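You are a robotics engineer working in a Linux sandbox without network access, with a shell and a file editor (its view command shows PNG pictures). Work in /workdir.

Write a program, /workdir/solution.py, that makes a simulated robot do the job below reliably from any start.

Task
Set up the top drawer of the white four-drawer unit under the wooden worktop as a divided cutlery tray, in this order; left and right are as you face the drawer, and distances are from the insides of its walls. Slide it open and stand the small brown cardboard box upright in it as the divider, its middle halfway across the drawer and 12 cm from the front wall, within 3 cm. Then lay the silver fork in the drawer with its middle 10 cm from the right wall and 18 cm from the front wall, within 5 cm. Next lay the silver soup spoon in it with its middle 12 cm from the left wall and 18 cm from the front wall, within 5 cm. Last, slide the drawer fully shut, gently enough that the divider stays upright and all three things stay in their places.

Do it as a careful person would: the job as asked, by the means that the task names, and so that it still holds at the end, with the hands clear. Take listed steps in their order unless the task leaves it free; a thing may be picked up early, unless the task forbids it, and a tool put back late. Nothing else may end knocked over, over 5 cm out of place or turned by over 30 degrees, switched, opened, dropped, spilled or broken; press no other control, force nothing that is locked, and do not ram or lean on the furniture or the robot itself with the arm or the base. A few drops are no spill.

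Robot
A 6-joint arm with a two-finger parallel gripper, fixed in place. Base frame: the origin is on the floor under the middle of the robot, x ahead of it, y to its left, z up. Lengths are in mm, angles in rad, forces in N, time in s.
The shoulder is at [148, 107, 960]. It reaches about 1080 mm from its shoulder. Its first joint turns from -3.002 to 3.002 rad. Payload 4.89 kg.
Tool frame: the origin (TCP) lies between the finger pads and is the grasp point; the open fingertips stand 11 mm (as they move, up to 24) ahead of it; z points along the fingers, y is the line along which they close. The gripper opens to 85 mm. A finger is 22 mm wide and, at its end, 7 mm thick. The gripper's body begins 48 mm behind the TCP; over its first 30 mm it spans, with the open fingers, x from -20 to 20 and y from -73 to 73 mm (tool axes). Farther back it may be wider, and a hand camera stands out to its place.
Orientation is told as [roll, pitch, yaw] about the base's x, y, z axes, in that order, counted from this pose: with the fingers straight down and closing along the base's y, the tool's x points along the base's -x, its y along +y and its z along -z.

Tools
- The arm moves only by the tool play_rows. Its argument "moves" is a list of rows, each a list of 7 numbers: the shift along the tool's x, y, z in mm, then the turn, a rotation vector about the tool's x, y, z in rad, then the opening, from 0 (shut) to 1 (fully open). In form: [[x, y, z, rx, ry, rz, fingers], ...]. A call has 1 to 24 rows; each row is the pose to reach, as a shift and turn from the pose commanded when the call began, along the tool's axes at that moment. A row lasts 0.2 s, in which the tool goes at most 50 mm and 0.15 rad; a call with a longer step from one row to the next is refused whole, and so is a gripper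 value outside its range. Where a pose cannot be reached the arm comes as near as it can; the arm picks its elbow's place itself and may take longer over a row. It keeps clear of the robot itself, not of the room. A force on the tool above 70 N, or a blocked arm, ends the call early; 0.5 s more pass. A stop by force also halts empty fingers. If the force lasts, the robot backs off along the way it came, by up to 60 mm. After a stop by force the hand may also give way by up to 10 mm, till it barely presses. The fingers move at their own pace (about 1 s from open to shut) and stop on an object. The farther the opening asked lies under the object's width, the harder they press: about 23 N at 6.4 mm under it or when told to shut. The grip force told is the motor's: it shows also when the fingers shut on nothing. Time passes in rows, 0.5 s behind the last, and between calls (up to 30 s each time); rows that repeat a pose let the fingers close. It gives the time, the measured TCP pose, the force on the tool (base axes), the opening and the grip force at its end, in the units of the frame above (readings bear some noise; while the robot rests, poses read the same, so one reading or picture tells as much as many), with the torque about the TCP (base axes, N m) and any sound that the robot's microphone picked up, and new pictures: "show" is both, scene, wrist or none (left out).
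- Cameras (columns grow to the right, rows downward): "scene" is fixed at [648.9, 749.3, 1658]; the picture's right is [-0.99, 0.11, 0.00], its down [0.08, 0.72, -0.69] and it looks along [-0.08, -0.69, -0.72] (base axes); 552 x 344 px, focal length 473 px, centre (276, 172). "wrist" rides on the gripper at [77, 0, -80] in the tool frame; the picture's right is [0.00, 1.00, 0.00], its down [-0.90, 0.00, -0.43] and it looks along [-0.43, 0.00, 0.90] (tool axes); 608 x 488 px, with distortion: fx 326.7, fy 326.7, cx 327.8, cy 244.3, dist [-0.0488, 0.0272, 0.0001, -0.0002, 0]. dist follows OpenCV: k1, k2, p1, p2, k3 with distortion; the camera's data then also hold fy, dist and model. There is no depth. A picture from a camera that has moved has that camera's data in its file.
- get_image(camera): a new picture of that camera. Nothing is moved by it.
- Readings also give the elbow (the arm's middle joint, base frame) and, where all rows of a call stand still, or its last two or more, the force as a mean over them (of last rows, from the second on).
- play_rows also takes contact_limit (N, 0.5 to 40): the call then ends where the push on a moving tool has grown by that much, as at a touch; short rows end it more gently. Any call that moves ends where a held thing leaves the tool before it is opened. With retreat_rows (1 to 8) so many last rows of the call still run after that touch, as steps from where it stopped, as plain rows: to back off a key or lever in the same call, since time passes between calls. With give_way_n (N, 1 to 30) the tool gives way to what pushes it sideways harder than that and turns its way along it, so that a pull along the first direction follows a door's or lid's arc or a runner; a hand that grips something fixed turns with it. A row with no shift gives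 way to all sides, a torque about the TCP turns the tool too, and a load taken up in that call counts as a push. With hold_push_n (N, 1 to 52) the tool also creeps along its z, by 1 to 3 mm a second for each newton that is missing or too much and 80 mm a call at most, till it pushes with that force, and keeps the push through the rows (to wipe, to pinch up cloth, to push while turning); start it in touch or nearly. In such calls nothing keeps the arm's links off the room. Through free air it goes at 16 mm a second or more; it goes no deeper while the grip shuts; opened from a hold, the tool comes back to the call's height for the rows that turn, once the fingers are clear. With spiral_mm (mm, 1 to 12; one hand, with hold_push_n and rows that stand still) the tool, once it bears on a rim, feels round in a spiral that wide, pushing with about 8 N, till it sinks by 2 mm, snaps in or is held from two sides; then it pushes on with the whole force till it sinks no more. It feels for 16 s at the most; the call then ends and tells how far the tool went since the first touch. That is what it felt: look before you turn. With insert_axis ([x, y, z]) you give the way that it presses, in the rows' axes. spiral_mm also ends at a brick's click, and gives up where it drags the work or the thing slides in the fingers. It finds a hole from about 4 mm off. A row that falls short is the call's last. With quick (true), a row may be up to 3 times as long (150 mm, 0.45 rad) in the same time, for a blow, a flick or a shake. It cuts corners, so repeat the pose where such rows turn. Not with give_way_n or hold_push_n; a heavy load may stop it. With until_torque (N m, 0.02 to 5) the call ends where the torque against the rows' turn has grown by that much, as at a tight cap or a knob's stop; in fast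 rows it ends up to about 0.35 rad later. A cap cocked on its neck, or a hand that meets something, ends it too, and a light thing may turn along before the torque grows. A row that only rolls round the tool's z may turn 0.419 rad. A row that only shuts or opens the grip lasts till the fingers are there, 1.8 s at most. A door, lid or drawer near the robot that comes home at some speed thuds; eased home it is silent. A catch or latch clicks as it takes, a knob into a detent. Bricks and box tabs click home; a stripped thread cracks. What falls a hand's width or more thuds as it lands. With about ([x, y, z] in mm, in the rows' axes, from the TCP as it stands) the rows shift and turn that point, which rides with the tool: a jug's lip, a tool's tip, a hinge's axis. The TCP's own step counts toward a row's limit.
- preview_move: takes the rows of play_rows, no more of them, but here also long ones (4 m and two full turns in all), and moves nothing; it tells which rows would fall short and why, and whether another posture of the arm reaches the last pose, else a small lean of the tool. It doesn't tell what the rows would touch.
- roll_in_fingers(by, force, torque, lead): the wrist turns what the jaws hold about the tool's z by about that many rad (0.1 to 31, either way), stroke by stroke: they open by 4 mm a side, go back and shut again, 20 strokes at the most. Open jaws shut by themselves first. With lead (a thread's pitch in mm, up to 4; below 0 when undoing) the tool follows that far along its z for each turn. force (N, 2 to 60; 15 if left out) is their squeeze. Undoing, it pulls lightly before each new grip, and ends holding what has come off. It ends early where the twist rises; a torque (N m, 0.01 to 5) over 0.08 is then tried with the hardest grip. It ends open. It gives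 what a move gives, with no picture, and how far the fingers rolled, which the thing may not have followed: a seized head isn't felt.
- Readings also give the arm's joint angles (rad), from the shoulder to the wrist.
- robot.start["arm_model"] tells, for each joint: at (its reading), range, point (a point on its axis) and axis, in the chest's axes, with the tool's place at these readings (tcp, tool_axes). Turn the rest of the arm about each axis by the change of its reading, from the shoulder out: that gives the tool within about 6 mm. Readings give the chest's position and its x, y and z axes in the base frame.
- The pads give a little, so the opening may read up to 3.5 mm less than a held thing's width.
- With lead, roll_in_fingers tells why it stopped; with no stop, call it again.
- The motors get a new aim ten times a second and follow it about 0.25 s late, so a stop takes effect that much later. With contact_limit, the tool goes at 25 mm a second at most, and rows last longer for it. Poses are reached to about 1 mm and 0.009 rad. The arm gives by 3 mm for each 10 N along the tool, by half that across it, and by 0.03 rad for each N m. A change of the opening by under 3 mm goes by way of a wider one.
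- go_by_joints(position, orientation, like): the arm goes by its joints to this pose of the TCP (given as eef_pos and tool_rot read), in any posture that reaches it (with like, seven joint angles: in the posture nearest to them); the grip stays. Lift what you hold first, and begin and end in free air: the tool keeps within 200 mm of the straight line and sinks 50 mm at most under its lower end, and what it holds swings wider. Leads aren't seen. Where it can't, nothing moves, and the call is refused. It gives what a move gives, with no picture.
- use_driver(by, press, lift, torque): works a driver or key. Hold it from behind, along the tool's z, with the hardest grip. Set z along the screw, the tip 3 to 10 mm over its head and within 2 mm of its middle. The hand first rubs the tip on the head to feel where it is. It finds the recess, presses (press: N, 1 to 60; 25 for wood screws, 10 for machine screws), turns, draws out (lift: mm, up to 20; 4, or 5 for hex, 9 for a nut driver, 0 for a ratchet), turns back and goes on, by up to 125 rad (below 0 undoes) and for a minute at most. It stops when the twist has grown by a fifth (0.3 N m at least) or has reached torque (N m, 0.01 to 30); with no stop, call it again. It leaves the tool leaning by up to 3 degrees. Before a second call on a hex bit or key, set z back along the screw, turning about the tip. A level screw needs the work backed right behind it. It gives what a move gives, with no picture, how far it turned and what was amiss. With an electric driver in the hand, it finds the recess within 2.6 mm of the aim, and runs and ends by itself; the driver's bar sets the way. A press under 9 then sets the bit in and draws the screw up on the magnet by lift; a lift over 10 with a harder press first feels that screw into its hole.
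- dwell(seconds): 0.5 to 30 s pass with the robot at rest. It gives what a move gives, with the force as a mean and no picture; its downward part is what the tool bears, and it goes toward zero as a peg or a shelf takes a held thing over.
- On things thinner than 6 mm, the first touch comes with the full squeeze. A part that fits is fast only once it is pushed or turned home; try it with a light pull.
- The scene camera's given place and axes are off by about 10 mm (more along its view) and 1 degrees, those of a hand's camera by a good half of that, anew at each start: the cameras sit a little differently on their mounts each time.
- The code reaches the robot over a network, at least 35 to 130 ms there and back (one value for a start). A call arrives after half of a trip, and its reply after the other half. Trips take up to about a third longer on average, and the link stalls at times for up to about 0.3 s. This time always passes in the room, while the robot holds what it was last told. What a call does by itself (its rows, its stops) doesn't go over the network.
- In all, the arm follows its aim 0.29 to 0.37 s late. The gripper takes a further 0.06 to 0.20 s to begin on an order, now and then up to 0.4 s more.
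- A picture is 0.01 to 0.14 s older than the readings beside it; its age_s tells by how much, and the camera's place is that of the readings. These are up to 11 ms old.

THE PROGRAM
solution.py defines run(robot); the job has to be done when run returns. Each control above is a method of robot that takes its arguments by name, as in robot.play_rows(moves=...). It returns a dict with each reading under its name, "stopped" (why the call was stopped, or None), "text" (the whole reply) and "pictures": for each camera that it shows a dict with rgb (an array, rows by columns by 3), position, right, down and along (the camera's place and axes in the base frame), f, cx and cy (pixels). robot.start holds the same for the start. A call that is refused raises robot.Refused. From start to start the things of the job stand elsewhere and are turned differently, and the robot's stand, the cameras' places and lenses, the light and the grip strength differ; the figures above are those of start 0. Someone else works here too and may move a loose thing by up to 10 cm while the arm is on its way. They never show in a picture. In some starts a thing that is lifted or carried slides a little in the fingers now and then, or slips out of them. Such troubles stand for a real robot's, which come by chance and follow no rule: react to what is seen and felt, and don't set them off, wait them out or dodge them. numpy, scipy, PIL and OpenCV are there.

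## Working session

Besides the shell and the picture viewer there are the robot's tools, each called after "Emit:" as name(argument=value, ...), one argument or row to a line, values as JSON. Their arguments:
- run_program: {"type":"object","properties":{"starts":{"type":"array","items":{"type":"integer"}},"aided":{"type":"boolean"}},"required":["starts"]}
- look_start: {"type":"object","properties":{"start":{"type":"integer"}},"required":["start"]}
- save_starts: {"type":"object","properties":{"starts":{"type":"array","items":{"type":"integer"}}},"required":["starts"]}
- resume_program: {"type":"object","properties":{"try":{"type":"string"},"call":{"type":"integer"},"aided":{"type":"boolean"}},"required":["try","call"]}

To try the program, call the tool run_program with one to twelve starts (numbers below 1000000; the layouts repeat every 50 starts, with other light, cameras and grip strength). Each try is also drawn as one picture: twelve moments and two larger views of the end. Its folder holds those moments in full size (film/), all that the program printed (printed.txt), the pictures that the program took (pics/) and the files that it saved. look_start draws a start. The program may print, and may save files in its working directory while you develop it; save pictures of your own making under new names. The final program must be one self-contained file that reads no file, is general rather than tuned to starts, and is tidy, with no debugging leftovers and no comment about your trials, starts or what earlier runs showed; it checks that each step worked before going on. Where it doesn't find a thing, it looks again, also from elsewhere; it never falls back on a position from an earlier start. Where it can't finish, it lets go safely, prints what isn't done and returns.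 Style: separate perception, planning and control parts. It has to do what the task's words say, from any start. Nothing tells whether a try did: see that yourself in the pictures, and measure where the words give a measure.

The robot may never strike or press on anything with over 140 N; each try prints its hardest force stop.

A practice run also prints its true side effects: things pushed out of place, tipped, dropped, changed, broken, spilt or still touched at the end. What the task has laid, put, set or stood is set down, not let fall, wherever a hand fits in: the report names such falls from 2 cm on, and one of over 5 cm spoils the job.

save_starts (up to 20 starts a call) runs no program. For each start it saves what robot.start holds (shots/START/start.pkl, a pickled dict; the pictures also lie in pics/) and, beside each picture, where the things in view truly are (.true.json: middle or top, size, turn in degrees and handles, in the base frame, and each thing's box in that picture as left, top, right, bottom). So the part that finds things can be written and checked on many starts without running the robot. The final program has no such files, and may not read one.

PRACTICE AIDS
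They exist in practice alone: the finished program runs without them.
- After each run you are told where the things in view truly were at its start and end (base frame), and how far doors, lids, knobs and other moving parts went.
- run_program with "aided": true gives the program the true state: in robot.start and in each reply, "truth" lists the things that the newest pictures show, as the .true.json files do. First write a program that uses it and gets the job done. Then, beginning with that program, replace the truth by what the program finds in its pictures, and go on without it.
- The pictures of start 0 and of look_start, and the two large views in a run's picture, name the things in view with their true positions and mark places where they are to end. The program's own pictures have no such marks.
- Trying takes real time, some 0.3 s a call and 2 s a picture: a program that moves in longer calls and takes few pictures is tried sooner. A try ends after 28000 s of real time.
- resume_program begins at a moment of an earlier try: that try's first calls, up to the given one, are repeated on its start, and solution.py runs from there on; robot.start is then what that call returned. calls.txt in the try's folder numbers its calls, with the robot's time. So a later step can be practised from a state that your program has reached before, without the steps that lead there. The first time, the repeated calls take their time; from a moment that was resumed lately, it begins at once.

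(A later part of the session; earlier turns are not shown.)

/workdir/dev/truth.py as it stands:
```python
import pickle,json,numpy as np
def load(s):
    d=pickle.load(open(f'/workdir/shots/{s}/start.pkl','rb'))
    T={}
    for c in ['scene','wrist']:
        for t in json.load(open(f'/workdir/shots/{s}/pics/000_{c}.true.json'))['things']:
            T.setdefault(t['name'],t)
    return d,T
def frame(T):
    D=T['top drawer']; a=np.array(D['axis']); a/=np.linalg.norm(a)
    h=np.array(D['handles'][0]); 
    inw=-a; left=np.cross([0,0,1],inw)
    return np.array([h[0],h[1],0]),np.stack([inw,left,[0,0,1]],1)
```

```bash
cd /workdir && cat src/b_view.py src/c_furniture.py src/d_things.py
```

```text
# ----------------------------------------------------------------------------------------------------------------
# Perception: cameras
# ----------------------------------------------------------------------------------------------------------------

def finger_reach(opening):
    """How far the fingertips stand ahead of the TCP."""
    return np.interp(opening, [0, 25, 45, 65, FULL_OPENING], [24.0, 24.0, 21.6, 17.4, 11.0])


class View:
    """A picture with its camera, placed in a frame. The mount is a correction (shift, turn) of the camera's pose."""

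    def __init__(self, picture, frame, mount=np.zeros(6)):
        self.rgb = np.ascontiguousarray(picture["rgb"], np.uint8)
        given = frame.axes.T @ np.stack([picture["right"], picture["down"], picture["along"]], 1)
        self.position = frame.local(picture["position"]) + given @ mount[:3]
        self.axes = given @ turn(mount[3:])
        self.focal = np.array([picture["f"], picture.get("fy", picture["f"])])
        self.centre = np.array([picture["cx"], picture["cy"]]) - 0.5
        self.distortion = np.array(picture.get("dist", np.zeros(5)), float)
        self.free = np.ones(self.rgb.shape[:2], np.uint8)

    def hide_fingers(self, pos, rot, opening):
        """Mark the pixels that the hand itself covers."""
        inner, tip = opening / 2, finger_reach(opening)
        parts = [([-13, 13], [inner - 2, inner + 12], [-35, tip + 2]),
                 ([-13, 13], [inner, inner + 20], [-35, tip - 16]),
                 ([-21, 21], [inner - 3, inner + 32], [-50, tip - 42]),
                 ([-21, 21], [0, 80], [-60, -47])]
        for part, side in product(parts, (1, -1)):
            corners = pos + (np.array(list(product(*part))) * [1, side, 1]) @ rot.T
            cv2.fillConvexPoly(self.free, cv2.convexHull(self.project(corners).round().astype(np.int32)), 0)

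    def distort(self, xy):
        k1, k2, p1, p2, k3 = self.distortion
        x, y = xy[..., 0], xy[..., 1]
        r2 = x * x + y * y
        gain = 1 + r2 * (k1 + r2 * (k2 + r2 * k3))
        return np.stack([x * gain + 2 * p1 * x * y + p2 * (r2 + 2 * x * x),
                         y * gain + 2 * p2 * x * y + p1 * (r2 + 2 * y * y)], -1)

    def project(self, points):
        local = (np.asarray(points) - self.position) @ self.axes
        ideal = np.clip(local[..., :2] / np.maximum(local[..., 2:], 1e-3), -2.5, 2.5)
        return self.distort(ideal) * self.focal + self.centre

    def on_level(self, pixels, height):
        """Where the rays through these pixels meet a level plane."""
        seen = (np.asarray(pixels, float) - self.centre) / self.focal
        ideal = seen.copy()
        for _ in range(8):
            ideal += seen - self.distort(ideal)
        rays = np.concatenate([ideal, np.ones_like(ideal[..., :1])], -1) @ self.axes.T
        return self.position + rays * (height - self.position[2]) / np.minimum(rays[..., 2:], -1e-3)

    def sample(self, points):
        """The colours at a map of points, and which of these points are in sight."""
        pixels = self.project(points).astype(np.float32)
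        colours = cv2.remap(self.rgb, pixels, None, cv2.INTER_LINEAR, borderMode=cv2.BORDER_REPLICATE)
        return colours.astype(np.float32), cv2.remap(self.free, pixels, None, cv2.INTER_NEAREST) > 0


def ramp(values, low, high):
    return np.clip((values - low) / (high - low), 0, 1)


def blur(chart, cells):
    return cv2.GaussianBlur(np.float32(chart), (0, 0), cells)


def warmth(rgb):
    """Near zero for white, grey and steel; high for wood and brown card."""
    rgb = np.asarray(rgb, np.float32)
    return (rgb[..., 0] - rgb[..., 2]) / (rgb.sum(-1) + 30)


def wood_mask(rgb, seen):
    """The bright, warm parts of a picture or map, whatever its colour cast."""
    rgb = blur(rgb, 1.2)
    warm, lit = warmth(rgb), seen & (rgb[..., 0] > 70)
    if not lit.any():
        return lit
    return lit & (warm > np.percentile(warm[lit], 93) - 0.11)


def peak_offset(before, peak, after):
    """Where a parabola through three samples has its top, counted from the middle one."""
    return 0.5 * (before - after) / min(before - 2 * peak + after, -1e-9)


def match_grain(first, second, patch=18, search=26, spacing=20):
    """Pairs of map cells at which two (grain, usable) maps show the same piece of wood."""
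    (grain_a, usable_a), (grain_b, usable_b) = first, second
    rim, pairs = patch + search, []
    for row, col in product(*(range(rim, size - rim, spacing) for size in grain_a.shape)):
        if not (usable_a[row, col] and usable_b[row, col]):
            continue
        scores = cv2.matchTemplate(grain_b[row - rim:row + rim + 1, col - rim:col + rim + 1],
                                   grain_a[row - patch:row + patch + 1, col - patch:col + patch + 1],
                                   cv2.TM_CCOEFF_NORMED)
        i, j = np.unravel_index(scores.argmax(), scores.shape)
        if scores[i, j] > 0.6 and 0 < min(i, j) and max(i, j) < 2 * search:
            pairs.append([(row, col), (row + i - search + peak_offset(*scores[i - 1:i + 2, j]),
                                       col + j - search + peak_offset(*scores[i, j - 1:j + 2]))])
    return np.array(pairs).reshape(-1, 2, 2)


def calibrate_mount(shots, frame):
    """The correction of the hand camera's pose under which the worktop's grain coincides in all shots, or None."""
    points = grid((X, -60, 480), (Y, -450, 330), 1.0) + WORKTOP_Z * UP
    views, maps, matches = [shot.view(frame) for shot in shots], [], []
    for view in views:
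        rgb, seen = view.sample(points)
        light = np.log(rgb[..., 1] + 10)
        usable = cv2.erode(wood_mask(rgb, seen).astype(np.uint8), np.ones((31, 31), np.uint8), borderValue=0)
        maps.append((blur(light, 0.8) - blur(light, 5), usable))
    for i, j in product(range(len(views)), repeat=2):
        cells = match_grain(maps[i], maps[j]) if i < j else []
        if len(cells) >= 6:
            places = points[0, 0] + cells @ [X, Y]
            matches.append((i, views[i].project(places[:, 0]), j, views[j].project(places[:, 1])))
    if len(matches) < 3:
        return None

    def gaps(mount):
        fixed = [View(shot.picture, frame, mount) for shot in shots]
        apart = [(fixed[i].on_level(a, WORKTOP_Z) - fixed[j].on_level(b, WORKTOP_Z))[:, :2] for i, a, j, b in matches]
        return np.r_[np.concatenate(apart).ravel(), mount / spread]

    spread = np.repeat([10.0, 0.02], 3)
    fit = least_squares(gaps, np.zeros(6), loss="soft_l1", f_scale=0.5, x_scale=spread)
    return fit.x if np.median(np.abs(fit.fun)) < 1.2 else None


@dataclass
class Shot:
    """A picture of the hand camera, with the tool's pose (base frame) and opening at the time."""
    picture: dict
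    pos: np.ndarray
    rot: np.ndarray
    opening: float

    def view(self, frame, mount=np.zeros(6)):
        view = View(self.picture, frame, mount)
        view.hide_fingers(frame.local(self.pos), frame.axes.T @ self.rot, self.opening)
        return view


# ----------------------------------------------------------------------------------------------------------------
# Perception: furniture
# ----------------------------------------------------------------------------------------------------------------

def wood_outline(view, points):
    """How steeply, at each of a map of points, a view turns to the worktop's orange, whatever its colour cast."""
    rgb, seen = view.sample(points)
    grey = np.percentile(np.diff(np.log(view.rgb + 20.0)), 75, axis=(0, 1))
    wood = ramp((grey - np.diff(np.log(rgb + 20))).min(-1), 0.03, 0.14)
    return np.dstack(np.gradient(blur(wood, 0.7))) * cv2.erode(np.float32(seen), None)[..., None]


def planned_outline(points):
    """The same for the worktop's plan, at points in the kitchen frame."""
    x, y = points[..., 0], points[..., 1]
    inside = np.min([x - WORKTOP_EDGE_X + WORKTOP_THICKNESS / 2, WORKTOP_DEPTH - x, WORKTOP_END_Y - y,
                     np.maximum(SINK_X - x, np.abs(y - SINK_Y + SINK_WIDTH / 2) - SINK_WIDTH / 2)], axis=0)
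    return np.float32(np.dstack(np.gradient(ramp(inside, -35, 35))) * (y > SINK_Y - SINK_WIDTH - 100)[..., None])


def find_worktop(views):
    """A rough kitchen frame from views in the base frame, or None.

    It is the one in which they best agree with the worktop's outline, of those with the robot in front of it.
    """
    step, span, reach, best = 20.0, 1200, 1400, (8.0, None)
    room, plan, origins = (grid((X, -size, size), (Y, -size, size), step) for size in (reach + span, span, reach))
    seen = sum(wood_outline(view, room + WORKTOP_Z * UP) for view in views)
    for angle in np.radians(np.arange(0, 360, 2)):
        turned = Frame(angle=angle)
        scores = cv2.matchTemplate(seen, planned_outline(turned.local(plan)), cv2.TM_CCORR)[:-1, :-1]
        scores *= turned.local(origins)[..., 0] > WORKING_PULL
        cell = np.unravel_index(scores.argmax(), scores.shape)
        if scores[cell] > best[0]:
            best = scores[cell], Frame(origins[cell], angle)
    return best[1]


def edge_points(view):
    """Points on the worktop's front edge, where the picture turns warm."""
    level = WORKTOP_Z - WORKTOP_THICKNESS * (view.position[0] < WORKTOP_EDGE_X)
    strip = grid((Y, -450, 220), (X, -100, 100), 1.0)[::5] + level * UP
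    rgb, seen = view.sample(strip)
    rise = np.gradient(blur(warmth(rgb), 1.5), axis=1)
    rise *= cv2.erode(seen.astype(np.uint8), np.ones((1, 31), np.uint8), borderValue=0)
    return strip[np.arange(len(strip)), rise.argmax(1)][rise.max(1) > 0.01]


def square_to_edge(views, frame):
    """The frame turned and shifted onto the line that most points of the worktop's front edge lie on, or None."""
    x, y, _ = np.concatenate([edge_points(view) for view in views]).T
    slopes, offsets = np.arange(-0.08, 0.08, 0.003), np.arange(-150, 150, 3.0)
    counts = np.array([np.histogram(x - slope * y, offsets)[0] for slope in slopes])
    row, cell = np.unravel_index(counts.argmax(), counts.shape)
    slope, offset = slopes[row], offsets[cell] + 1.5
    for band in (5, 4, 3):
        near = np.abs(x - offset - slope * y) < band
        if near.sum() < 20:
            return None
        slope, offset = np.polyfit(y[near], x[near], 1)
    return frame.moved((offset - WORKTOP_EDGE_X) * X, -np.arctan(slope))


def stripe_shift(view, lines, across, width, sign):
    """How far beside these lines their bright (sign 1) or dark (sign -1) stripes are seen, or None."""
    shifts, flank, inner, contrasts = np.arange(-100, 101), int(width / 2 + 3), max(int(width / 2 - 2), 0), []
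    for start, end in lines:
        rgb, seen = view.sample(np.linspace(start, end, 60)[:, None] + np.outer(shifts, across))
        light = np.ma.median(np.ma.array(sign * np.log(rgb.mean(-1) + 10), mask=~seen), axis=0).filled(np.nan)
        inside = np.min([np.roll(light, step) for step in range(-inner, inner + 1)], axis=0)
        outside = np.maximum(np.roll(light, flank), np.roll(light, -flank))
        contrasts.append(np.nan_to_num(inside - outside)[flank:-flank])
    contrast = np.sqrt(np.prod(np.maximum(contrasts, 0), axis=0) ** (2 / len(lines)))
    if contrast.max() < 0.1:
        return None
    return shifts[flank:-flank][contrast.argmax()]


def find_drawer_front(view):
    """How far to the left the shut drawer's middle is, from the seams beside its front, or None."""
    seams = [([PANEL_X - PANEL_THICKNESS / 2, y, 620], [PANEL_X - PANEL_THICKNESS / 2, y, PANEL_TOP_Z - 16])
             for y in (PANEL_WIDTH / 2 + 2, -PANEL_WIDTH / 2 - 2)]
    return stripe_shift(view, seams, Y, 3, -1)


def measure_pull(view, pulled):
    """How far the drawer is pulled out, from its front panel's top edge and the rims of its sides, or None."""
    rims = [([FRONT_WALL_X - pulled, y, RIM_Z], [WORKTOP_EDGE_X - 20, y, RIM_Z])
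            for y in np.array([1, -1]) * (INNER_WIDTH + WALL_THICKNESS) / 2]
    edge = [[PANEL_X - pulled, y, PANEL_TOP_Z] for y in (INNER_WIDTH / 2, -INNER_WIDTH / 2)]
    aside, inward = stripe_shift(view, rims, Y, WALL_THICKNESS, 1), stripe_shift(view, [edge], X, PANEL_THICKNESS, 1)
    return None if aside is None or inward is None or abs(aside) > 8 else pulled - inward


# ----------------------------------------------------------------------------------------------------------------
# Perception: things
# ----------------------------------------------------------------------------------------------------------------

# What a patch may look like: brown card, a white label, steel or lettering, the bare surface.
BROWN, LABEL, MOTTLED, BARE = np.eye(4)

# The white parts of the box's faces: the face's normal, the look, and the extent along the box's axes.
BOX_PRINT = [(-Y, LABEL, (-22, 22), (-12, 12), (17, 33)), (-Y, MOTTLED, (-29, 29), (-12, 12), (0, 14)),
             (-Y, MOTTLED, (-17, 17), (-12, 12), (-26, 0)), (UP, MOTTLED, (-15, 15), (-4, 11), (0, 36)),
             (Y, LABEL, (-37, 37), (-12, 12), (-36, 29)), (X, LABEL, (0, 44), (-12, 12), (-36, 29)),
             (-X, LABEL, (-44, 0), (-12, 12), (-36, 29))]

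# How light the box's front and back are, in cells of 6 mm, row by row from the top.
BROAD_FACES = {-1: "0006666666000 0019888889100 0018888888100 0022222222200 0277777777720 0155555555510 "
                   "0000222220000 0004411144000 0002433342000 0000366630000 0000003333333",
               1: "0001333331000 5777777777775 6777777777776 6888888888886 6777777777776 6888899999996 "
                  "6999999999996 6999777779996 6999444449996 6999444449996 5888888888885"}

# The cutlery from the end of its handle to its tip: place along it, half its width, height over the surface.
PROFILES = {FORK: [(-97, 6, 1), (-40, 6, 6), (10, 4.3, 10), (40, 13, 6), (62, 12.5, 2), (97, 11, 19)],
            SPOON: [(-88, 6.5, 1), (-45, 6.5, 4), (22, 3.5, 18), (40, 4, 12), (47, 17, 13), (57, 23, 14),
                    (72, 23, 14), (82, 17, 14), (89, 5, 14)]}


class Model:
    """How a thing looks, in its own axes: small patches, and pieces of outline between two faces."""

    def __init__(self, patches, outline, outline_width):
        self.places, self.normals, self.looks, self.areas = (np.float32(part) for part in zip(*patches))
        self.pieces, self.faces = np.split(np.swapaxes(outline, 0, 1), 2)
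        self.outline_width = outline_width


def box_model():
    half, sides, patches, outline = np.array(BOX.size) / 2 - 1, [*np.eye(3), *-np.eye(3)], [], []
    for normal in sides:
        counts = np.where(normal, 1, np.ceil(half / 3.7)).astype(int)
        cell = np.where(normal, 1, 2 * half / counts)
        for index in np.ndindex(*counts):
            place = normal * half + (np.add(index, 0.5) - counts / 2) * cell
            looks = [look for face, look, *extent in BOX_PRINT
                     if face @ normal > 0 and Block.spanning(*extent).distance(place) == 0]
            patches.append((place, normal, (looks or [BROWN])[0], cell.prod()))
    for first, second in combinations(sides, 2):
        if first @ second == 0:
            along = np.cross(first, second) * (half - 2)
            marks = (first + second) * half + np.linspace(-along, along, int(length(along) / 4) + 2)
            outline += [(start, end, first, second) for start, end in zip(marks, marks[1:])]
    return Model(patches, outline, 18)


def cutlery_model(kind):
    """A piece of cutlery, with the bare surface round it."""
    along, widths, heights = np.transpose(PROFILES[kind])

    def spot(x, side, beyond=0):
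        return x, side * (np.interp(x, along, widths) + beyond), np.interp(x, along, heights) - kind.size[2] / 2

    patches, marks = [], np.linspace(along[0], along[-1], 22)
    for x in np.arange(along[0] - 10.5, along[-1] + 14, 7):
        width, look = 2 * spot(x, 1)[1], MOTTLED if along[0] < x < along[-1] else BARE
        count = int(np.ceil(width / 7))
        patches += [(spot(x, (2 * i + 1) / count - 1), UP, look, 7 * width / count) for i in range(count)]
        patches += [(spot(x, side, 6), UP, BARE, 49) for side in (1, -1)]
    round_it = [spot(x, 1) for x in marks] + [spot(x, -1) for x in marks[::-1]]
    return Model(patches, [(start, end, UP, UP * 0) for start, end in zip(round_it, round_it[1:] + round_it[:1])], 5)


MODELS = {BOX: box_model(), FORK: cutlery_model(FORK), SPOON: cutlery_model(SPOON)}


def rest_poses(kind):
    """The orientations in which a thing may lie, leaving aside turns about the vertical."""
    fallen = [about(axis, angle) for axis in (X, Y) for angle in (np.pi / 2, -np.pi / 2)]
    return [np.eye(3)] + fallen * (kind is BOX)


def in_plain_sight(eye, points, pulled):
    """Which points, at the level of the worktop or the drawer's floor, lie on that surface and can be seen."""
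    def crossing(height):
        share = (height - points[..., 2:]) / (eye[2] - points[..., 2:])
        return np.moveaxis(points + (eye - points) * share, -1, 0)[:2]

    x, y = points[..., 0], points[..., 1]
    if points[..., 2].min() > PANEL_TOP_Z:
        on_top = (x > WORKTOP_EDGE_X + 3) & (x < 500) & (y < WORKTOP_END_Y - 5) & ((x < SINK_X - 6) | (y > SINK_Y + 3))
        return on_top & ((x < KETTLE_X) | (y < KETTLE_Y)) & (eye[2] > WORKTOP_Z + 40)
    good = (x < 25) & (crossing(PANEL_TOP_Z)[0] > PANEL_X + PANEL_THICKNESS - pulled)
    for height in (WORKTOP_Z - WORKTOP_THICKNESS, min(WORKTOP_Z, eye[2])):
        good &= crossing(height)[0] < WORKTOP_EDGE_X - 3
    for (x, y), margin in ((x, y), 18), (crossing(RIM_Z), 3):
        good &= (x > FRONT_WALL_X + margin - pulled) & (np.abs(y) < INNER_WIDTH / 2 - margin)
    return good


def median_of(values, usable, size):
    """The median of the usable cells round each cell of a map, for values between -2 and 2."""
    either_way = np.indices(usable.shape).sum(0) % 2 * 255
    coded = np.where(usable, np.clip(values * 64 + 128, 0, 255).round(), either_way).astype(np.uint8)
    return cv2.medianBlur(coded, size) / 64 - 2


def look_up(chart, cells):
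    return cv2.remap(chart, cells, None, cv2.INTER_LINEAR)


class Chart:
    """A map of a level surface as a view shows it: how well each cell suits each look, and its sharp edges."""
    STEP = 2.0

    def __init__(self, view, level, pulled):
        self.eye, self.level = view.position, level
        self.points = grid((X, -450, 620), (Y, -620, 400), self.STEP) + level * UP
        rgb, seen = view.sample(self.points)
        ground = seen & in_plain_sight(self.eye, self.points, pulled)
        colour = np.log(rgb + 10)
        red, green, blue = np.moveaxis(colour - (np.median(colour[ground], 0) if ground.any() else 0), -1, 0)
        light, warm, reddish = (red + green + blue) / 3, red - blue, red - green
        shade = light - median_of(light, ground, 41)
        if level > PANEL_TOP_Z:
            card = np.minimum(ramp(reddish, -0.02, 0.04), ramp(2 * reddish - light, 0.35, 0.6))
            odd = np.max([ramp(median_of(warm, ground, 61) - warm, 0.07, 0.22), ramp(-shade, 0.3, 0.6),
                          ramp(-light, 0.8, 1.1)], axis=0)
            mottled = odd * (1 - card) * ramp(red + blue - 2 * green, -0.6, -0.35)
            label = 2 * mottled - 1
        else:
            card, odd = ramp(reddish, 0.06, 0.16), ramp(np.abs(shade), 0.07, 0.25)
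            label, mottled = 0.2 - 1.2 * card, np.maximum(odd, card)
        bare = (1 - odd) * (1 - card)
        looks = np.stack([card - 0.6 * bare - 0.3 * odd * (1 - card), label, mottled - bare, 0.3 - mottled], -1)
        slopes = sum((down * 1j + right) ** 2 for down, right in map(np.gradient, (light, warm)))
        edges = slopes / (np.abs(slopes) + 1e-6) * ramp(np.sqrt(np.abs(slopes)), 0.03, 0.12)
        self.ground = np.float32(ground)
        self.looks = np.float32(looks) * self.ground[..., None]
        self.edges = blur(np.dstack([edges.real, edges.imag]) * ground[..., None], 0.6)

    def cells_of(self, points):
        """Where the rays through these points meet the map, and how much larger areas there look on it."""
        rays = np.float32(points) - np.float32(self.eye)
        scale = np.float32(self.level - self.eye[2]) / np.minimum(rays[..., 2:], -20)
        cells = (rays[..., 1::-1] * scale + np.float32(self.eye - self.points[0, 0])[1::-1]) / self.STEP
        return cells, scale[..., 0] ** 2

    def sight_lines(self, centres, axes):
        sight = self.eye - centres
        return np.float32(apply(inverse(axes), sight / np.maximum(sight[:, 2:], 20)))

    def match_patches(self, model, centres, axes, looks):
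        """For a model's patches in a batch of poses: their cells, how well these suit, and how much they count."""
        cells, growth = self.cells_of(np.float32(centres[:, None]) + model.places @ np.float32(inverse(axes)))
        facing = np.maximum(self.sight_lines(centres, axes) @ model.normals.T, 0)
        return cells, np.einsum("nmc,mc->nm", look_up(looks, cells), model.looks), model.areas * growth * facing

    def match_outline(self, model, centres, axes):
        """The same for the pieces of its outline."""
        starts, ends = (self.cells_of(centres[:, None] + places @ inverse(axes))[0] for places in model.pieces)
        middles, runs, sight = (starts + ends) / 2, (ends - starts) @ [1, 1j], self.sight_lines(centres, axes)
        across = look_up(self.edges, middles) @ [1, 1j] * np.exp(-2j * np.angle(runs))
        shown = (sight @ model.faces[0].T > 0) != (sight @ model.faces[1].T > 0)
        return middles, -across.real, np.abs(runs) * self.STEP * shown * model.outline_width

    def matches(self, kind, centres, axes):
        model, centres, axes = MODELS[kind], np.array(centres), np.array(axes)
        return self.match_patches(model, centres, axes, self.looks), self.match_outline(model, centres, axes)

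    def scores(self, kind, centres, axes):
        return sum((suits * counts).sum(1) for _, suits, counts in self.matches(kind, centres, axes))

    def score(self, thing):
        return self.scores(thing.kind, [thing.centre], [thing.axes])[0]

    def judge(self, thing):
        """How well a thing's patches and its outline agree with the map, and what share of it is in sight."""
        fits = []
        for cells, suits, counts in self.matches(thing.kind, [thing.centre], [thing.axes]):
            in_sight = (look_up(self.ground, cells) * counts).sum()
            fits.append((suits * counts).sum() / max(in_sight, 1))
        return *fits, in_sight / counts.sum()

    def polish(self, thing, steps=(4, 4, 4, 3, 3, 2, 2, 2, 1, 1, 1, 0.5)):
        """The pose near a thing's that agrees best with the map."""
        moves = np.r_[[np.zeros(3)], np.eye(3), -np.eye(3)]
        for step in steps:
            centres = thing.centre + (flat(moves) * step) @ about(UP, thing.bearing).T
            axes = about(UP, moves[:, 2] * step / thing.kind.size[0] * 2) @ thing.axes
            best = self.scores(thing.kind, centres, axes).argmax()
            thing = Thing(thing.kind, centres[best], axes[best])
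        return thing

    def candidates(self, kind):
        """The poses in which a thing agrees best with the map."""
        look, reach, skip, turns = (BROWN, 12, 3, 24) if kind is BOX else (MOTTLED, 1.5, 2, 60)
        promise = (blur(np.maximum(self.looks @ look, 0), reach) * blur(length(self.edges), reach))[::skip, ::skip]
        best_cells = np.argsort(-promise, axis=None)[:min(700, (promise > 0.003).sum())]
        spots, looks, found = self.points[::skip, ::skip].reshape(-1, 3)[best_cells], blur(self.looks, skip / 2), []
        for pose in rest_poses(kind) if len(spots) else []:
            centres = spots + (self.eye - spots) * (np.abs(pose[2]) @ kind.size / 2) / (self.eye[2] - self.level)
            options = about(UP, np.arange(turns) * 2 * np.pi / turns) @ pose
            scores = np.array([np.prod(self.match_patches(MODELS[kind], centres, axes[None], looks)[1:], 0).sum(1)
                               for axes in options])
            for _ in range(8):
                option, spot = np.unravel_index(scores.argmax(), scores.shape)
                found.append(self.polish(Thing(kind, centres[spot], options[option])))
                alike = length(options - options[option]).max(1) < 0.4
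                scores[np.ix_(alike, length(centres - centres[spot]) < 15)] = -np.inf
        return found

    def blank(self, thing):
        """Take a thing that has been found off the map."""
        for block in thing.blocks(3):
            hull = cv2.convexHull(self.cells_of(block.corners())[0].round().astype(np.int32))
            for layer in (self.ground, self.looks, self.edges):
                cv2.fillConvexPoly(layer, hull, 0)


def mistakable(thing, others, chart, known):
    """Whether a piece of cutlery might as well be the other one, for all that is seen and known."""
    def near(other):
        return length(other.centre - thing.centre) < 110

    rivals = [other for other in others if {thing.kind, other.kind} == {FORK, SPOON} and near(other)
              and near(known.get(other.kind, other)) and abs(np.sin(other.bearing - thing.bearing)) < 0.2
              and abs((other.centre - thing.centre) @ thing.axes[:, 1]) < 8]
    return any(chart.score(other) > 0.9 * chart.score(thing) for other in rivals)


def find_things(view, kitchen, half_hidden=None):
    """The things that a view clearly shows on the worktop or in the drawer; of one kind, a part may do."""
    found = {}
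    for level in (WORKTOP_Z, FLOOR_Z):
        chart = Chart(view, level, kitchen.pulled)
        options = [thing for kind in KINDS for thing in chart.candidates(kind)]
        options += [chart.polish(thing) for thing in kitchen.things.values() if abs(thing.level - level) < 5]
        for thing in sorted(options, key=chart.score, reverse=True):
            patches, outline, in_sight = chart.judge(thing)
            if thing.kind not in found and outline > 0.46 and patches > (0.1 if thing.kind is BOX else 0.36):
                enough = 0.45 if thing.kind is half_hidden else 0.7
                if in_sight > enough and not mistakable(thing, options, chart, kitchen.things | found):
                    found[thing.kind] = thing
                if in_sight > 0.3:
                    chart.blank(thing)
    box, known = found.get(BOX), kitchen.things.get(BOX)
    if box:
        found[BOX] = which_way_up(view, box, known or replace(box, axes=about(UP, box.bearing)))
    elif known and not known.sure and (box := which_way_up(view, known, known)).sure:
        found[BOX] = box
    return found


def print_fit(view, box):
    """How well the broad face that a box turns to the camera agrees with its print; 0 if it isn't in good sight."""
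    along, normal, upward = box.axes.T
    facing = unit(view.position - box.centre) @ normal
    side = 1 if facing > 0 else -1
    face = grid((-upward, -37.5, 38), (-side * along, -43.5, 44), 1.5) + side * normal * BOX.size[1] / 2
    rgb, seen = view.sample(box.centre + face)
    if abs(facing) < 0.4 or seen.mean() < 0.95:
        return 0.0
    light = np.log(rgb[..., 2] + 10)
    pattern = cv2.resize(np.float32([list(map(int, row)) for row in BROAD_FACES[side].split()]), None, fx=4, fy=4)
    return cv2.matchTemplate(light - blur(light, 9), pattern - blur(pattern, 9), cv2.TM_CCOEFF_NORMED).max()


def which_way_up(view, box, known):
    """A box whose place has been seen, turned the right way: as it was known to lie, or else as its print tells."""
    twins = box.twins()
    alike = min(twins, key=lambda twin: length(twin.axes - known.axes).max())
    if known.sure and length(alike.axes - known.axes).max() < 0.3 and length(alike.centre - known.centre) < 20:
        return alike
    fits = [print_fit(view, twin) for twin in twins]
    second, best = np.argsort(fits)[-2:]
    return replace(twins[best], sure=True) if fits[best] > max(0.55, fits[second] + 0.15) else replace(box, sure=False)


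def has_moved(view, thing, kitchen):
    """Whether a close view, which may show only part of a thing, shows that it isn't where it was."""
    chart = Chart(view, thing.level, kitchen.pulled)
    if chart.judge(thing)[2] < 0.4:
        return False
    slid = [replace(thing, centre=thing.centre + shift * thing.lengthwise) for shift in (0, -25, 25, -50, 50)]
    seen = max(map(chart.polish, slid), key=chart.score)
    return sum(chart.judge(seen)[:2]) < 0.55 or seen.gap_to(thing) > 11
```

```bash
cd /workdir && cat dev/hook.py dev/sum.py dev/lc.sh dev/lib.py dev/p5.py; ls runs | tail -12
```

```text
# ---- development hook ----
import pickle as _pickle, time as _time, traceback as _tb
_job_run, _Job = run, Job
_S = dict(truth=None, job=None, frame=None, shots=[], log=[])
_NAMES = {'stock cube box': BOX, 'fork': FORK, 'soup spoon': SPOON}
def _log(*a):
    _S['log'].append(' '.join(map(str, a)))
def _r(v): return np.round(v, 1).tolist()
def _true_frame(ts):
    D = [t for t in ts if t['name'] == 'top drawer'][0]
    a = -unit(np.array(D['axis'], float))
    return Frame(np.array([*D['handles'][0][:2], 0.]) + a * D['now'], np.round(bearing(a) / (np.pi / 4)) * np.pi / 4)
def _where():
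    return '>'.join(f.name for f in _tb.extract_stack() if f.name in vars(_Job))
class _Spy:
    def __init__(self, robot):
        self.robot, self.start, self.Refused, self.n = robot, robot.start, robot.Refused, 0
    def play_rows(self, **k):
        self.n += 1
        f = _S['job'].hand.frame; h = _S['job'].hand
        if MODE == 'drop' and 'carry' in _where() and _S['kind'] in _S['drops'] and h.pos[0] > 0:
            xs = [(h.pos + h.rot @ m[:3])[0] for m in k['moves']]
            at = [i for i, x in enumerate(xs) if x < _S['drops'][_S['kind']]]
            if at:
                mv = [list(m) for m in k['moves']][:at[0] + 4]
                for m in mv[at[0]:]: m[6] = (h.width + 14) / 85
                _log('  DROP', _S['kind'].name, round(_S['drops'].pop(_S['kind'])))
                self.robot.play_rows(moves=mv); h.reading = self.robot.play_rows(moves=[[0.] * 7])
                raise Trouble('dropped')
        r = self.robot.play_rows(**k)
        extra = [l for l in r['text'].split('\n') if not l.startswith(('time', 'eef', 'tool_rot', 'force:', 'moment', 'grip_w', 'finger_f', 'joint', 'elbow', 'chest', 'pictures', 'mean f', 'stopped'))]
        _log(self.n, r['time'], _where(), len(k['moves']), k.get('contact_limit', ''), 'pos', _r(f.local(r['eef_pos'])), 'F', _r(np.array(r['force']) @ f.axes), 'w', r['grip_width'], 'ff', r['finger_force'], (r['stopped'] or '')[:110], extra or '')
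        return r
    def get_image(self, **k):
        self.n += 1
        r = self.robot.get_image(**k); h = _S['job'].hand; pic = dict(r['pictures'][k['camera']])
        _S['truth'] = r.get('truth'); _S.setdefault('by_id', {})[id(r['pictures'][k['camera']])] = r.get('truth')
        _S.setdefault('keep', []).append(r); _S.setdefault('index', {})[id(r['pictures'][k['camera']])] = len(_S['shots'])
        pic['png'] = cv2.imencode('.png', np.asarray(pic.pop('rgb'), np.uint8))[1]
        _S['shots'].append(dict(n=self.n, cam=k['camera'], pic=pic, pose=h.pose_in(Frame()), width=h.width, truth=r.get('truth'), where=_where(),
                                frame=(h.frame.origin, h.frame.angle), mount=_S['job'].mount, pulled=_S['job'].kitchen.pulled))
        _log(self.n, 'shot', len(_S['shots']) - 1, k['camera'], _where(), [(t['name'][:5], _r(h.frame.local(t['centre'])), round(np.degrees(wrap(np.radians(t['yaw']) - h.frame.angle))), t['tilt']) for t in r.get('truth') or [] if t['name'] in _NAMES])
        return r
class Job(_Job):
    def __init__(self, robot):
        super().__init__(robot); _S['job'] = self
    def use_frame(self, frame):
        super().use_frame(frame)
        if _S['frame'] is not None:
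            _log('FRAME error', _r(_S['frame'].local(frame.origin)), round(np.degrees(wrap(frame.angle - _S['frame'].angle)), 2), 'mount', _r(self.mount[:3]), np.round(np.degrees(self.mount[3:]), 2).tolist())
    def notice(self, shot, half_hidden=None):
        ts = _S['by_id'].get(id(shot.picture)); f = self.hand.frame
        seen = super().notice(shot, half_hidden)
        _log('  SEEN', [(k.name, _r(t.centre), round(np.degrees(bearing(t.axes[:, 0]))), round(t.height * (-1 if t.axes[2, 2] < -.5 else 1)), *['?'][t.sure:]) for k, t in seen.items()])
        for t in ts or []:
            e = seen.get(_NAMES.get(t['name']))
            if e:
                _log('  ERR', e.kind.name, _S['index'][id(shot.picture)], round(length(f.local(t['centre']) - e.centre)),
                     round(abs(np.degrees(wrap(np.radians(t['yaw']) - f.angle - bearing(e.axes[:, 0]), np.pi * (1 + (e.kind is not BOX)))))), t['tilt'], round(np.degrees(np.arccos(np.clip(e.axes[2, 2], -1, 1)))))
        return seen
    def take(self, t, pick, wary):
        y = pick.rot[:, 1]; _S['kind'] = t.kind
        _log('  PLAN', t.kind.name, f"lean{np.degrees(np.arccos(min(1,-pick.rot[2,2]))):.0f} roll{np.degrees(np.arcsin(abs(y[2]))):.0f} skew{np.degrees(np.arcsin(abs(unit(flat(y))@t.lengthwise))):.0f} w{pick.opening:.0f}", 'pick', _r(pick.pos), 'wary', wary)
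        return super().take(t, pick, wary)
    def set_down(self, place, goal):
        _log('  PLACE', _r(place.pos), 'goal', _r(goal.centre), round(np.degrees(goal.bearing)), round(goal.height))
        return super().set_down(place, goal)
_print = print
def print(*a):
    _log('  PRINT', *a)
    if 'another go' not in a[0]: _print(*a)
def run(robot):
    if robot.start.get('truth'):
        _S['frame'] = _true_frame(robot.start['truth'])
    t0 = _time.process_time()
    rs = np.random.RandomState(int(robot.start['pictures']['scene']['position'][0] * 100) % 100000)
    _S['drops'] = {k: rs.uniform(-50, 90) for k in KINDS}
    try:
        _job_run(_Spy(robot))
        if MODE == 'reopen':
            job = _S['job']; job.open_drawer(); job.find(KINDS)
    finally:
        _log('cpu', round(_time.process_time() - t0))
        open('log.txt', 'w').write('\n'.join(_S['log']) + '\n')
        _pickle.dump(_S['shots'], open('shots.pkl', 'wb'))
import sys,glob,re,ast,numpy as np
# summary of dev runs: sum.py 013
N={'stock':'box','fork':'fork','soup ':'spoon'}
for d in sorted(sum((glob.glob(f'/workdir/runs/{p}_start*') for p in sys.argv[1:]),[]),key=lambda d:(d.split('/')[-1][:3],int(d.split('start')[1]))):
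    try: L=open(d+'/log.txt').read().split('\n')
    except OSError: print(d,'no log'); continue
    truth={}; last={}; bad=[]; fe=''; plans=[]; shots=0; worst=0; pull=0
    for l in L:
        m=re.match(r'(\d+) shot (\d+) \w+ (\S+) (\[.*\])$',l)
        if m:
            shots+=1; n=m[2]; truth={N[t[0]]:t[1:] for t in ast.literal_eval(m[4])}
            if 'shut' not in m[3] or truth: last.update(truth)
        elif l.startswith('FRAME'): fe=l.split('error')[1].split('mount')[0].replace(' ','')
        elif l.startswith('  ERR'):
            _,name,n,e,a,tt,te=l.split(); e,a,tt,te=map(int,(e,a,tt,te))
            if e>9 or (a>8 and tt<30) or (abs(tt-te)>30 and name=='box'): bad.append(f'{name[0]}@{n}:{e}mm,{a}d,t{tt}/{te}')
            else: worst=max(worst,e)
        elif l.startswith('  DROP'): plans.append('D'+l.split()[2])
        elif 'shift_drawer>look' in l and 'shot ' not in l: plans.append('SHIFT')
        elif l.startswith('  PLAN'):
            w=l.split(); plans.append(w[1][0]+w[2][4:]+('r'+w[3][4:])*(w[3]!='roll0')+('s'+w[4][4:])*(w[4]!='skew0'))
        elif l.startswith('  PRINT') and 'set up' not in l: plans.append('!')
        elif '>stroke>draw' in l and 'shut_drawer' not in l: pull=-float(l.split('pos [')[1].split(',')[0]); pull+=47.3*(float(l.split('pos [')[1].split(']')[0].split(',')[2])>830)
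    G={'box':(187.5,0),'fork':(247.5,-123),'spoon':(247.5,103)}
    end=' '.join(f"{k[0]}({last[k][0][0]+pull-G[k][0]:.0f},{last[k][0][1]-G[k][1]:.0f},{last[k][0][2]:.0f},t{last[k][2]})" for k in G if k in last)
    print(d.split('/')[-1].replace('start',''),fe,f'sh{shots}',L[-2].replace(' ',''),' '.join(plans),'|',end,f'| e{worst:.0f}',*bad)
#!/bin/bash
# lc.sh dir fromcall tocall : compact log by call number
awk -v a=$2 -v b=$3 '/^[0-9]/{n=$1} n>=a&&n<=b' /workdir/runs/$1/log.txt | grep -v "SEEN\|ERR\|face>travel" | sed -E "s/put_away>have_a_go>(move>)?//; s/take>take/take/; s/set_down>set_down/set/; s/find>search>shots_from/F/; s/[][(),']//g; s/stopped in row/STOP/; s/: the force on the tool.*/ F/; s/: the held thing.*/ LEFT/; s/\.[0-9]( |$)/\1/g; s/ pos / /" | cut -c1-125
import sys,glob,pickle,time; sys.path.insert(0,'/workdir/dev')
exec(compile(''.join(open(f).read() for f in sorted(glob.glob('/workdir/src/[a-e]_*.py'))),'parts','exec'))
import truth
from mont import mont
NAMES={'stock cube box':BOX,'fork':FORK,'soup spoon':SPOON}
def true_frame(s):
    d,T=truth.load(s%50); o,R=truth.frame(T); return Frame(o,bearing(R[:,0]))
def true_things(ts,f):
    return {NAMES[t['name']]:Thing(NAMES[t['name']],f.local(t['centre']),about(UP,np.radians(t['yaw'])-f.angle)) for t in ts if t['name'] in NAMES}
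def load_run(name):
    s=int(name.split('start')[1]); out=pickle.load(open(f'/workdir/runs/{name}/shots.pkl','rb'))
    for r in out:
        r['pic']['rgb']=cv2.imdecode(r['pic'].pop('png'),1); r['shot']=Shot(r['pic'],*r['pose'],r['width']); r['run']=name; r['start']=s
        r['frame']=Frame(*r['frame'])
    return out
def bgr(rgb): return np.ascontiguousarray(np.clip(rgb,0,255).astype(np.uint8)[...,::-1])
import os
def all_shots(prefixes,where=None):
    for run in sorted(os.listdir('/workdir/runs')):
        if run[:3] in prefixes and os.path.exists(f'/workdir/runs/{run}/shots.pkl'):
            R=load_run(run); mount=R[-1]['mount']; f=true_frame(R[0]['start'])
            for k,r in enumerate(R):
                if r['cam']=='wrist' and (where is None or any(w in r['where'] for w in where)):
                    r['id']=f"{run[:3]}_{r['start']}:{k}"; r['mount']=mount; r['f']=f; r['view']=r['shot'].view(f,mount)
                    r['things']=true_things(r['truth'] or [],f); r['tilt']={NAMES[t['name']]:t['tilt'] for t in r['truth'] or [] if t['name'] in NAMES}
                    yield r
from lib import *
# routes between drawer strokes, views and picks
for s in map(int,sys.argv[1:]):
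    d,T=truth.load(s); f=true_frame(s); K=Kitchen(0,true_things(T.values(),f),True); P=Planner(Arm(d,f),K); q=P.arm.rest; out=[]
    cnt=[0]; det=P.detours
    def counted(ends):
        cnt[0]=0
        for v in det(ends): cnt[0]+=1; yield v
    P.detours=counted
    def sol(pos,rot): return P.arm.solve(pos[None],rot[None])[0][0]
    def go(pos,rot,w,load=()):
        global q
        try: P.route(q,pos,rot,w,load); out.append(str(cnt[0]))
        except Trouble as e: out.append('FAIL')
        q=sol(pos,rot)
    def face(t,dist,direc): go(*P.viewpoint(q,np.array(t),dist,np.array(direc)),85.)
    def slide(goal):
        global q
        while abs(K.pulled-goal)>8:
            pos,rot,w,p=P.drawer_stroke(goal); out.append('H' if w<15 else 'P'); go(pos-60*rot[:,2],rot,w+32); q=sol(pos-60*rot[:,2]+(K.pulled-p)*X,rot); K.slide_to(p)
    face(HANDLE_Z*UP,280,X-.45*UP); slide(370); face([-177,0,760],450,.1*X-UP)
    slide(0); face(HANDLE_Z*UP,280,X-.45*UP)
    print(s,' '.join(out).replace('H ','H').replace('P ','P'),flush=True)
024_start1072
024_start1081
024_start111
024_start13
025_start202
025_start205
025_start209
025_start216
025_start221
025_start227
025_start233
025_start240
```

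```bash
cd /workdir && ls runs/025_start216 runs/024_start13 | head -30; cat dev/drops.py; python dev/drops.py 015 025 2>&1 | cut -c1-170 | tail -50
```

```text
runs/024_start13:
calls.txt
film
film.png
log.txt
pics
printed.txt
shots.pkl
solution.py

runs/025_start216:
calls.txt
film
film.png
log.txt
pics
printed.txt
shots.pkl
solution.py
import glob,re,sys,ast
for d in sorted(sum((glob.glob(f'/workdir/runs/{p}_start*') for p in sys.argv[1:]),[])):
    L=open(d+'/log.txt').read().split('\n'); ev={}; kind=None
    for i,l in enumerate(L):
        if l.startswith('  PLAN'):
            kind=l.split()[1]; z0=float(l.split('pick [')[1].split(']')[0].split(',')[2]); cur=[z0,z0,'']; ev.setdefault(kind,[]).append(cur)
        elif kind and re.search(r'move>(carry|take|set_down)',l) and 'pos [' in l:
            z=float(l.split('pos [')[1].split(']')[0].split(',')[2]); w=float(re.search(r' w ([\d.]+)',l)[1]); ff=float(re.search(r' ff ([\d.]+)',l)[1])
            if ff>8 and w>1: cur[1]=max(cur[1],z)
        elif l.startswith('  DROP'): cur[2]+='D'
        elif kind and 'another go' in l and 'dropped' not in l: cur[2]+='!'+l.split(': ',1)[1][:12].replace(' ','_')
    print(d.split('/')[-1][-8:],' | '.join(k[0]+': '+' '.join(f"{'dw'[a>880]}{b-a:.0f}{c}" for a,b,c in v if b>a or c=='D') for k,v in ev.items())[:230])
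5_start1 b: w46D w45 | f: w46D w46 | s: w45D w47
_start14 b: w45D d247 w45 | f: w45D d195!it_isn't_pro d196 | s: w44D w46!it_isn't_pro d196
_start16 b: w45D w47 | f: w45D!there_was_no d195 | s: w46D d195
_start20 b: w45D w68 w73 | f: w45D w46!it_isn't_pro d195 | s: w1!a_move_was_c w44D d195
_start23 b: w44D w46 | f: w46D d195 | s: w44D w45
_start24 b: w45D w45 | f: w45D d196 | s: w0D w45!a_move_was_c w46
_start25 b: w45D w45!it_came_to_r d195 | f: w45D w1!it_isn't_pro w45!it_isn't_pro d196 | s: w45D d196
5_start7 b: w45D w46 | f: w45D w46 | s: w46 w45D d195
start202 b: w46D!there_was_no!there_was_no!there_was_no!there_was_no!there_was_no!there_was_no!there_was_no!there_was_no!there_was_no!there_was_no!there_was_no!there_was_
start205 b: w44D w44 | f: w45D d45 | s: w46 w45D d46
start209 b: w47D w46 | f: w43D d47 | s: w45D d45
start216 b: w44D w46 | f: w45D d45 | s: w45D d45!there_is_no_ d46!there_is_no_ d45!there_is_no_ d45!there_is_no_ d45!there_is_no_ d45!there_is_no_ d45!there_is_no_ d44!th
start221 b: w45D w47!it_came_to_r d45 | f: w44D w45 | s: w46D d46
start227 b: w45D w44 | f: w45D d47!it_isn't_pro d46 | s: w43D w46
start233 b: w44D d2!a_move_was_c d227 w45 w47 | f: w44D d44!it_isn't_pro d46 | s: w45D d46
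start240 b: w45D w45!it_isn't_pro d45 | f: w46D w46 | s: w45D w45
```

```bash
cd /workdir && diff <(sed -n '/def carrying_poses/,/^# ---/p;/def carry(/,/def set_down/p' runs/024_start13/solution.py) <(sed -n '/def carrying_poses/,/^# ---/p;/def carry(/,/def set_down/p' runs/025_start216/solution.py); diff runs/024_start13/solution.py runs/025_start216/solution.py | wc -l; grep -n "DROP\|PLAN\|PRINT" runs/025_start216/log.txt | head -16 | cut -c1-150; grep "SEEN" runs/025_start216/log.txt | tail -3 | cut -c1-250; grep "SEEN" runs/025_start202/log.txt | tail -1 | cut -c1-250
```

```text
1,8c1,11
<     def carrying_poses(self, pos, pick, place, goal):
<         """Poses by which a lifted thing gets over its goal, with the worktop or the drawer always under it."""
<         end = place.above(CARRY_Z - goal.level)
<         crossing = np.interp(WORKTOP_EDGE_X, [end[0], pos[0]], [end[1], pos[1]])
<         via = pos + (np.clip(pos[1], -130, 130) - pos[1]) * Y
<         detour = end[0] < WORKTOP_EDGE_X < pos[0] and abs(crossing) > 150 \
<             and self.possible(via[None], pick.rot[None], 0.0, self.kitchen.obstacles())[0]
<         return [(via, pick.rot)] * bool(detour) + [(end, place.rot)]
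---
>     def carrying_poses(self, thing, pick, place, goal):
>         """Poses by which a lifted thing gets over its goal: low, and with the worktop or the drawer under it."""
>         level = max(thing.level, goal.level) + LIFT
>         start, end = pick.above(level - thing.level), place.above(level - goal.level)
>         vias = [start] if goal.level > thing.level + LIFT else []
>         crossing = np.interp(WORKTOP_EDGE_X, [end[0], start[0]], [end[1], start[1]])
>         behind_drawer = start + (np.clip(start[1], -130, 130) - start[1]) * Y
>         if end[0] < WORKTOP_EDGE_X < start[0] and abs(crossing) > 150 \
>                 and self.possible(behind_drawer[None], pick.rot[None], 0.0, self.kitchen.obstacles())[0]:
>             vias.append(behind_drawer)
>         return [(via, pick.rot) for via in vias] + [(end, place.rot)]
12,13c15,19
<     def carry(self, pick, place, goal):
<         load, last_seen = pick.load(goal.kind), self.kitchen.things.pop(goal.kind)
---
>     def carry(self, thing, pick, place, goal):
>         """Lift the held thing and bring it over its goal."""
>         self.hand.line(pick.above(LIFT), step=10)
>         self.check_held(pick)
>         del self.kitchen.things[thing.kind]
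15,16c21,22
<             for pos, rot in self.planner.carrying_poses(self.hand.pos, pick, place, goal):
<                 self.travel(pos, rot, load)
---
>             for pos, rot in self.planner.carrying_poses(thing, pick, place, goal):
>                 self.travel(pos, rot, pick.load(thing.kind))
19c25
<             self.kitchen.things[goal.kind] = last_seen
---
>             self.kitchen.things[thing.kind] = thing
68
51:  PLAN box lean22 roll20 skew0 w72 pick [185.9, -179.2, 956.0] wary True
58:  DROP box 85
59:  PRINT The box needs another go: dropped.
73:  PLAN box lean10 roll10 skew0 w65 pick [93.3, -113.1, 956.0] wary True
92:  PLAN fork lean0 roll0 skew0 w43 pick [64.1, -33.9, 934.0] wary True
101:  DROP fork -40
102:  PRINT The fork needs another go: dropped.
112:  PLAN fork lean0 roll0 skew0 w43 pick [-120.0, -155.6, 784.0] wary True
134:  PLAN spoon lean10 roll0 skew0 w43 pick [67.3, -270.7, 935.5] wary True
143:  DROP spoon 3
144:  PRINT The spoon needs another go: dropped.
158:  PLAN spoon lean10 roll0 skew0 w43 pick [-60.3, -37.1, 785.5] wary True
163:  PRINT The spoon needs another go: it is no longer where it was.
172:  PLAN spoon lean0 roll0 skew0 w43 pick [-76.8, -36.6, 784.0] wary False
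179:  PRINT The spoon needs another go: there is no free way for the arm.
190:  PLAN spoon lean10 roll0 skew12 w49 pick [-61.1, -40.8, 785.5] wary False
  SEEN [('box', [-184.8, 16.7, 796.0], -158, 72), ('fork', [-128.8, -122.3, 771.0], -1, 22), ('spoon', [-67.2, -28.6, 769.0], -26, 18)]
  SEEN [('fork', [-125.8, -121.3, 771.0], -1, 22), ('spoon', [-67.3, -23.2, 769.0], -22, 18)]
  SEEN [('box', [-185.1, 16.8, 796.0], -158, 72), ('fork', [-129.2, -119.7, 771.0], -1, 22), ('spoon', [-71.3, -17.3, 769.0], -21, 18)]
  SEEN [('box', [-60.3, 21.0, 772.0], 90, 24)]
```

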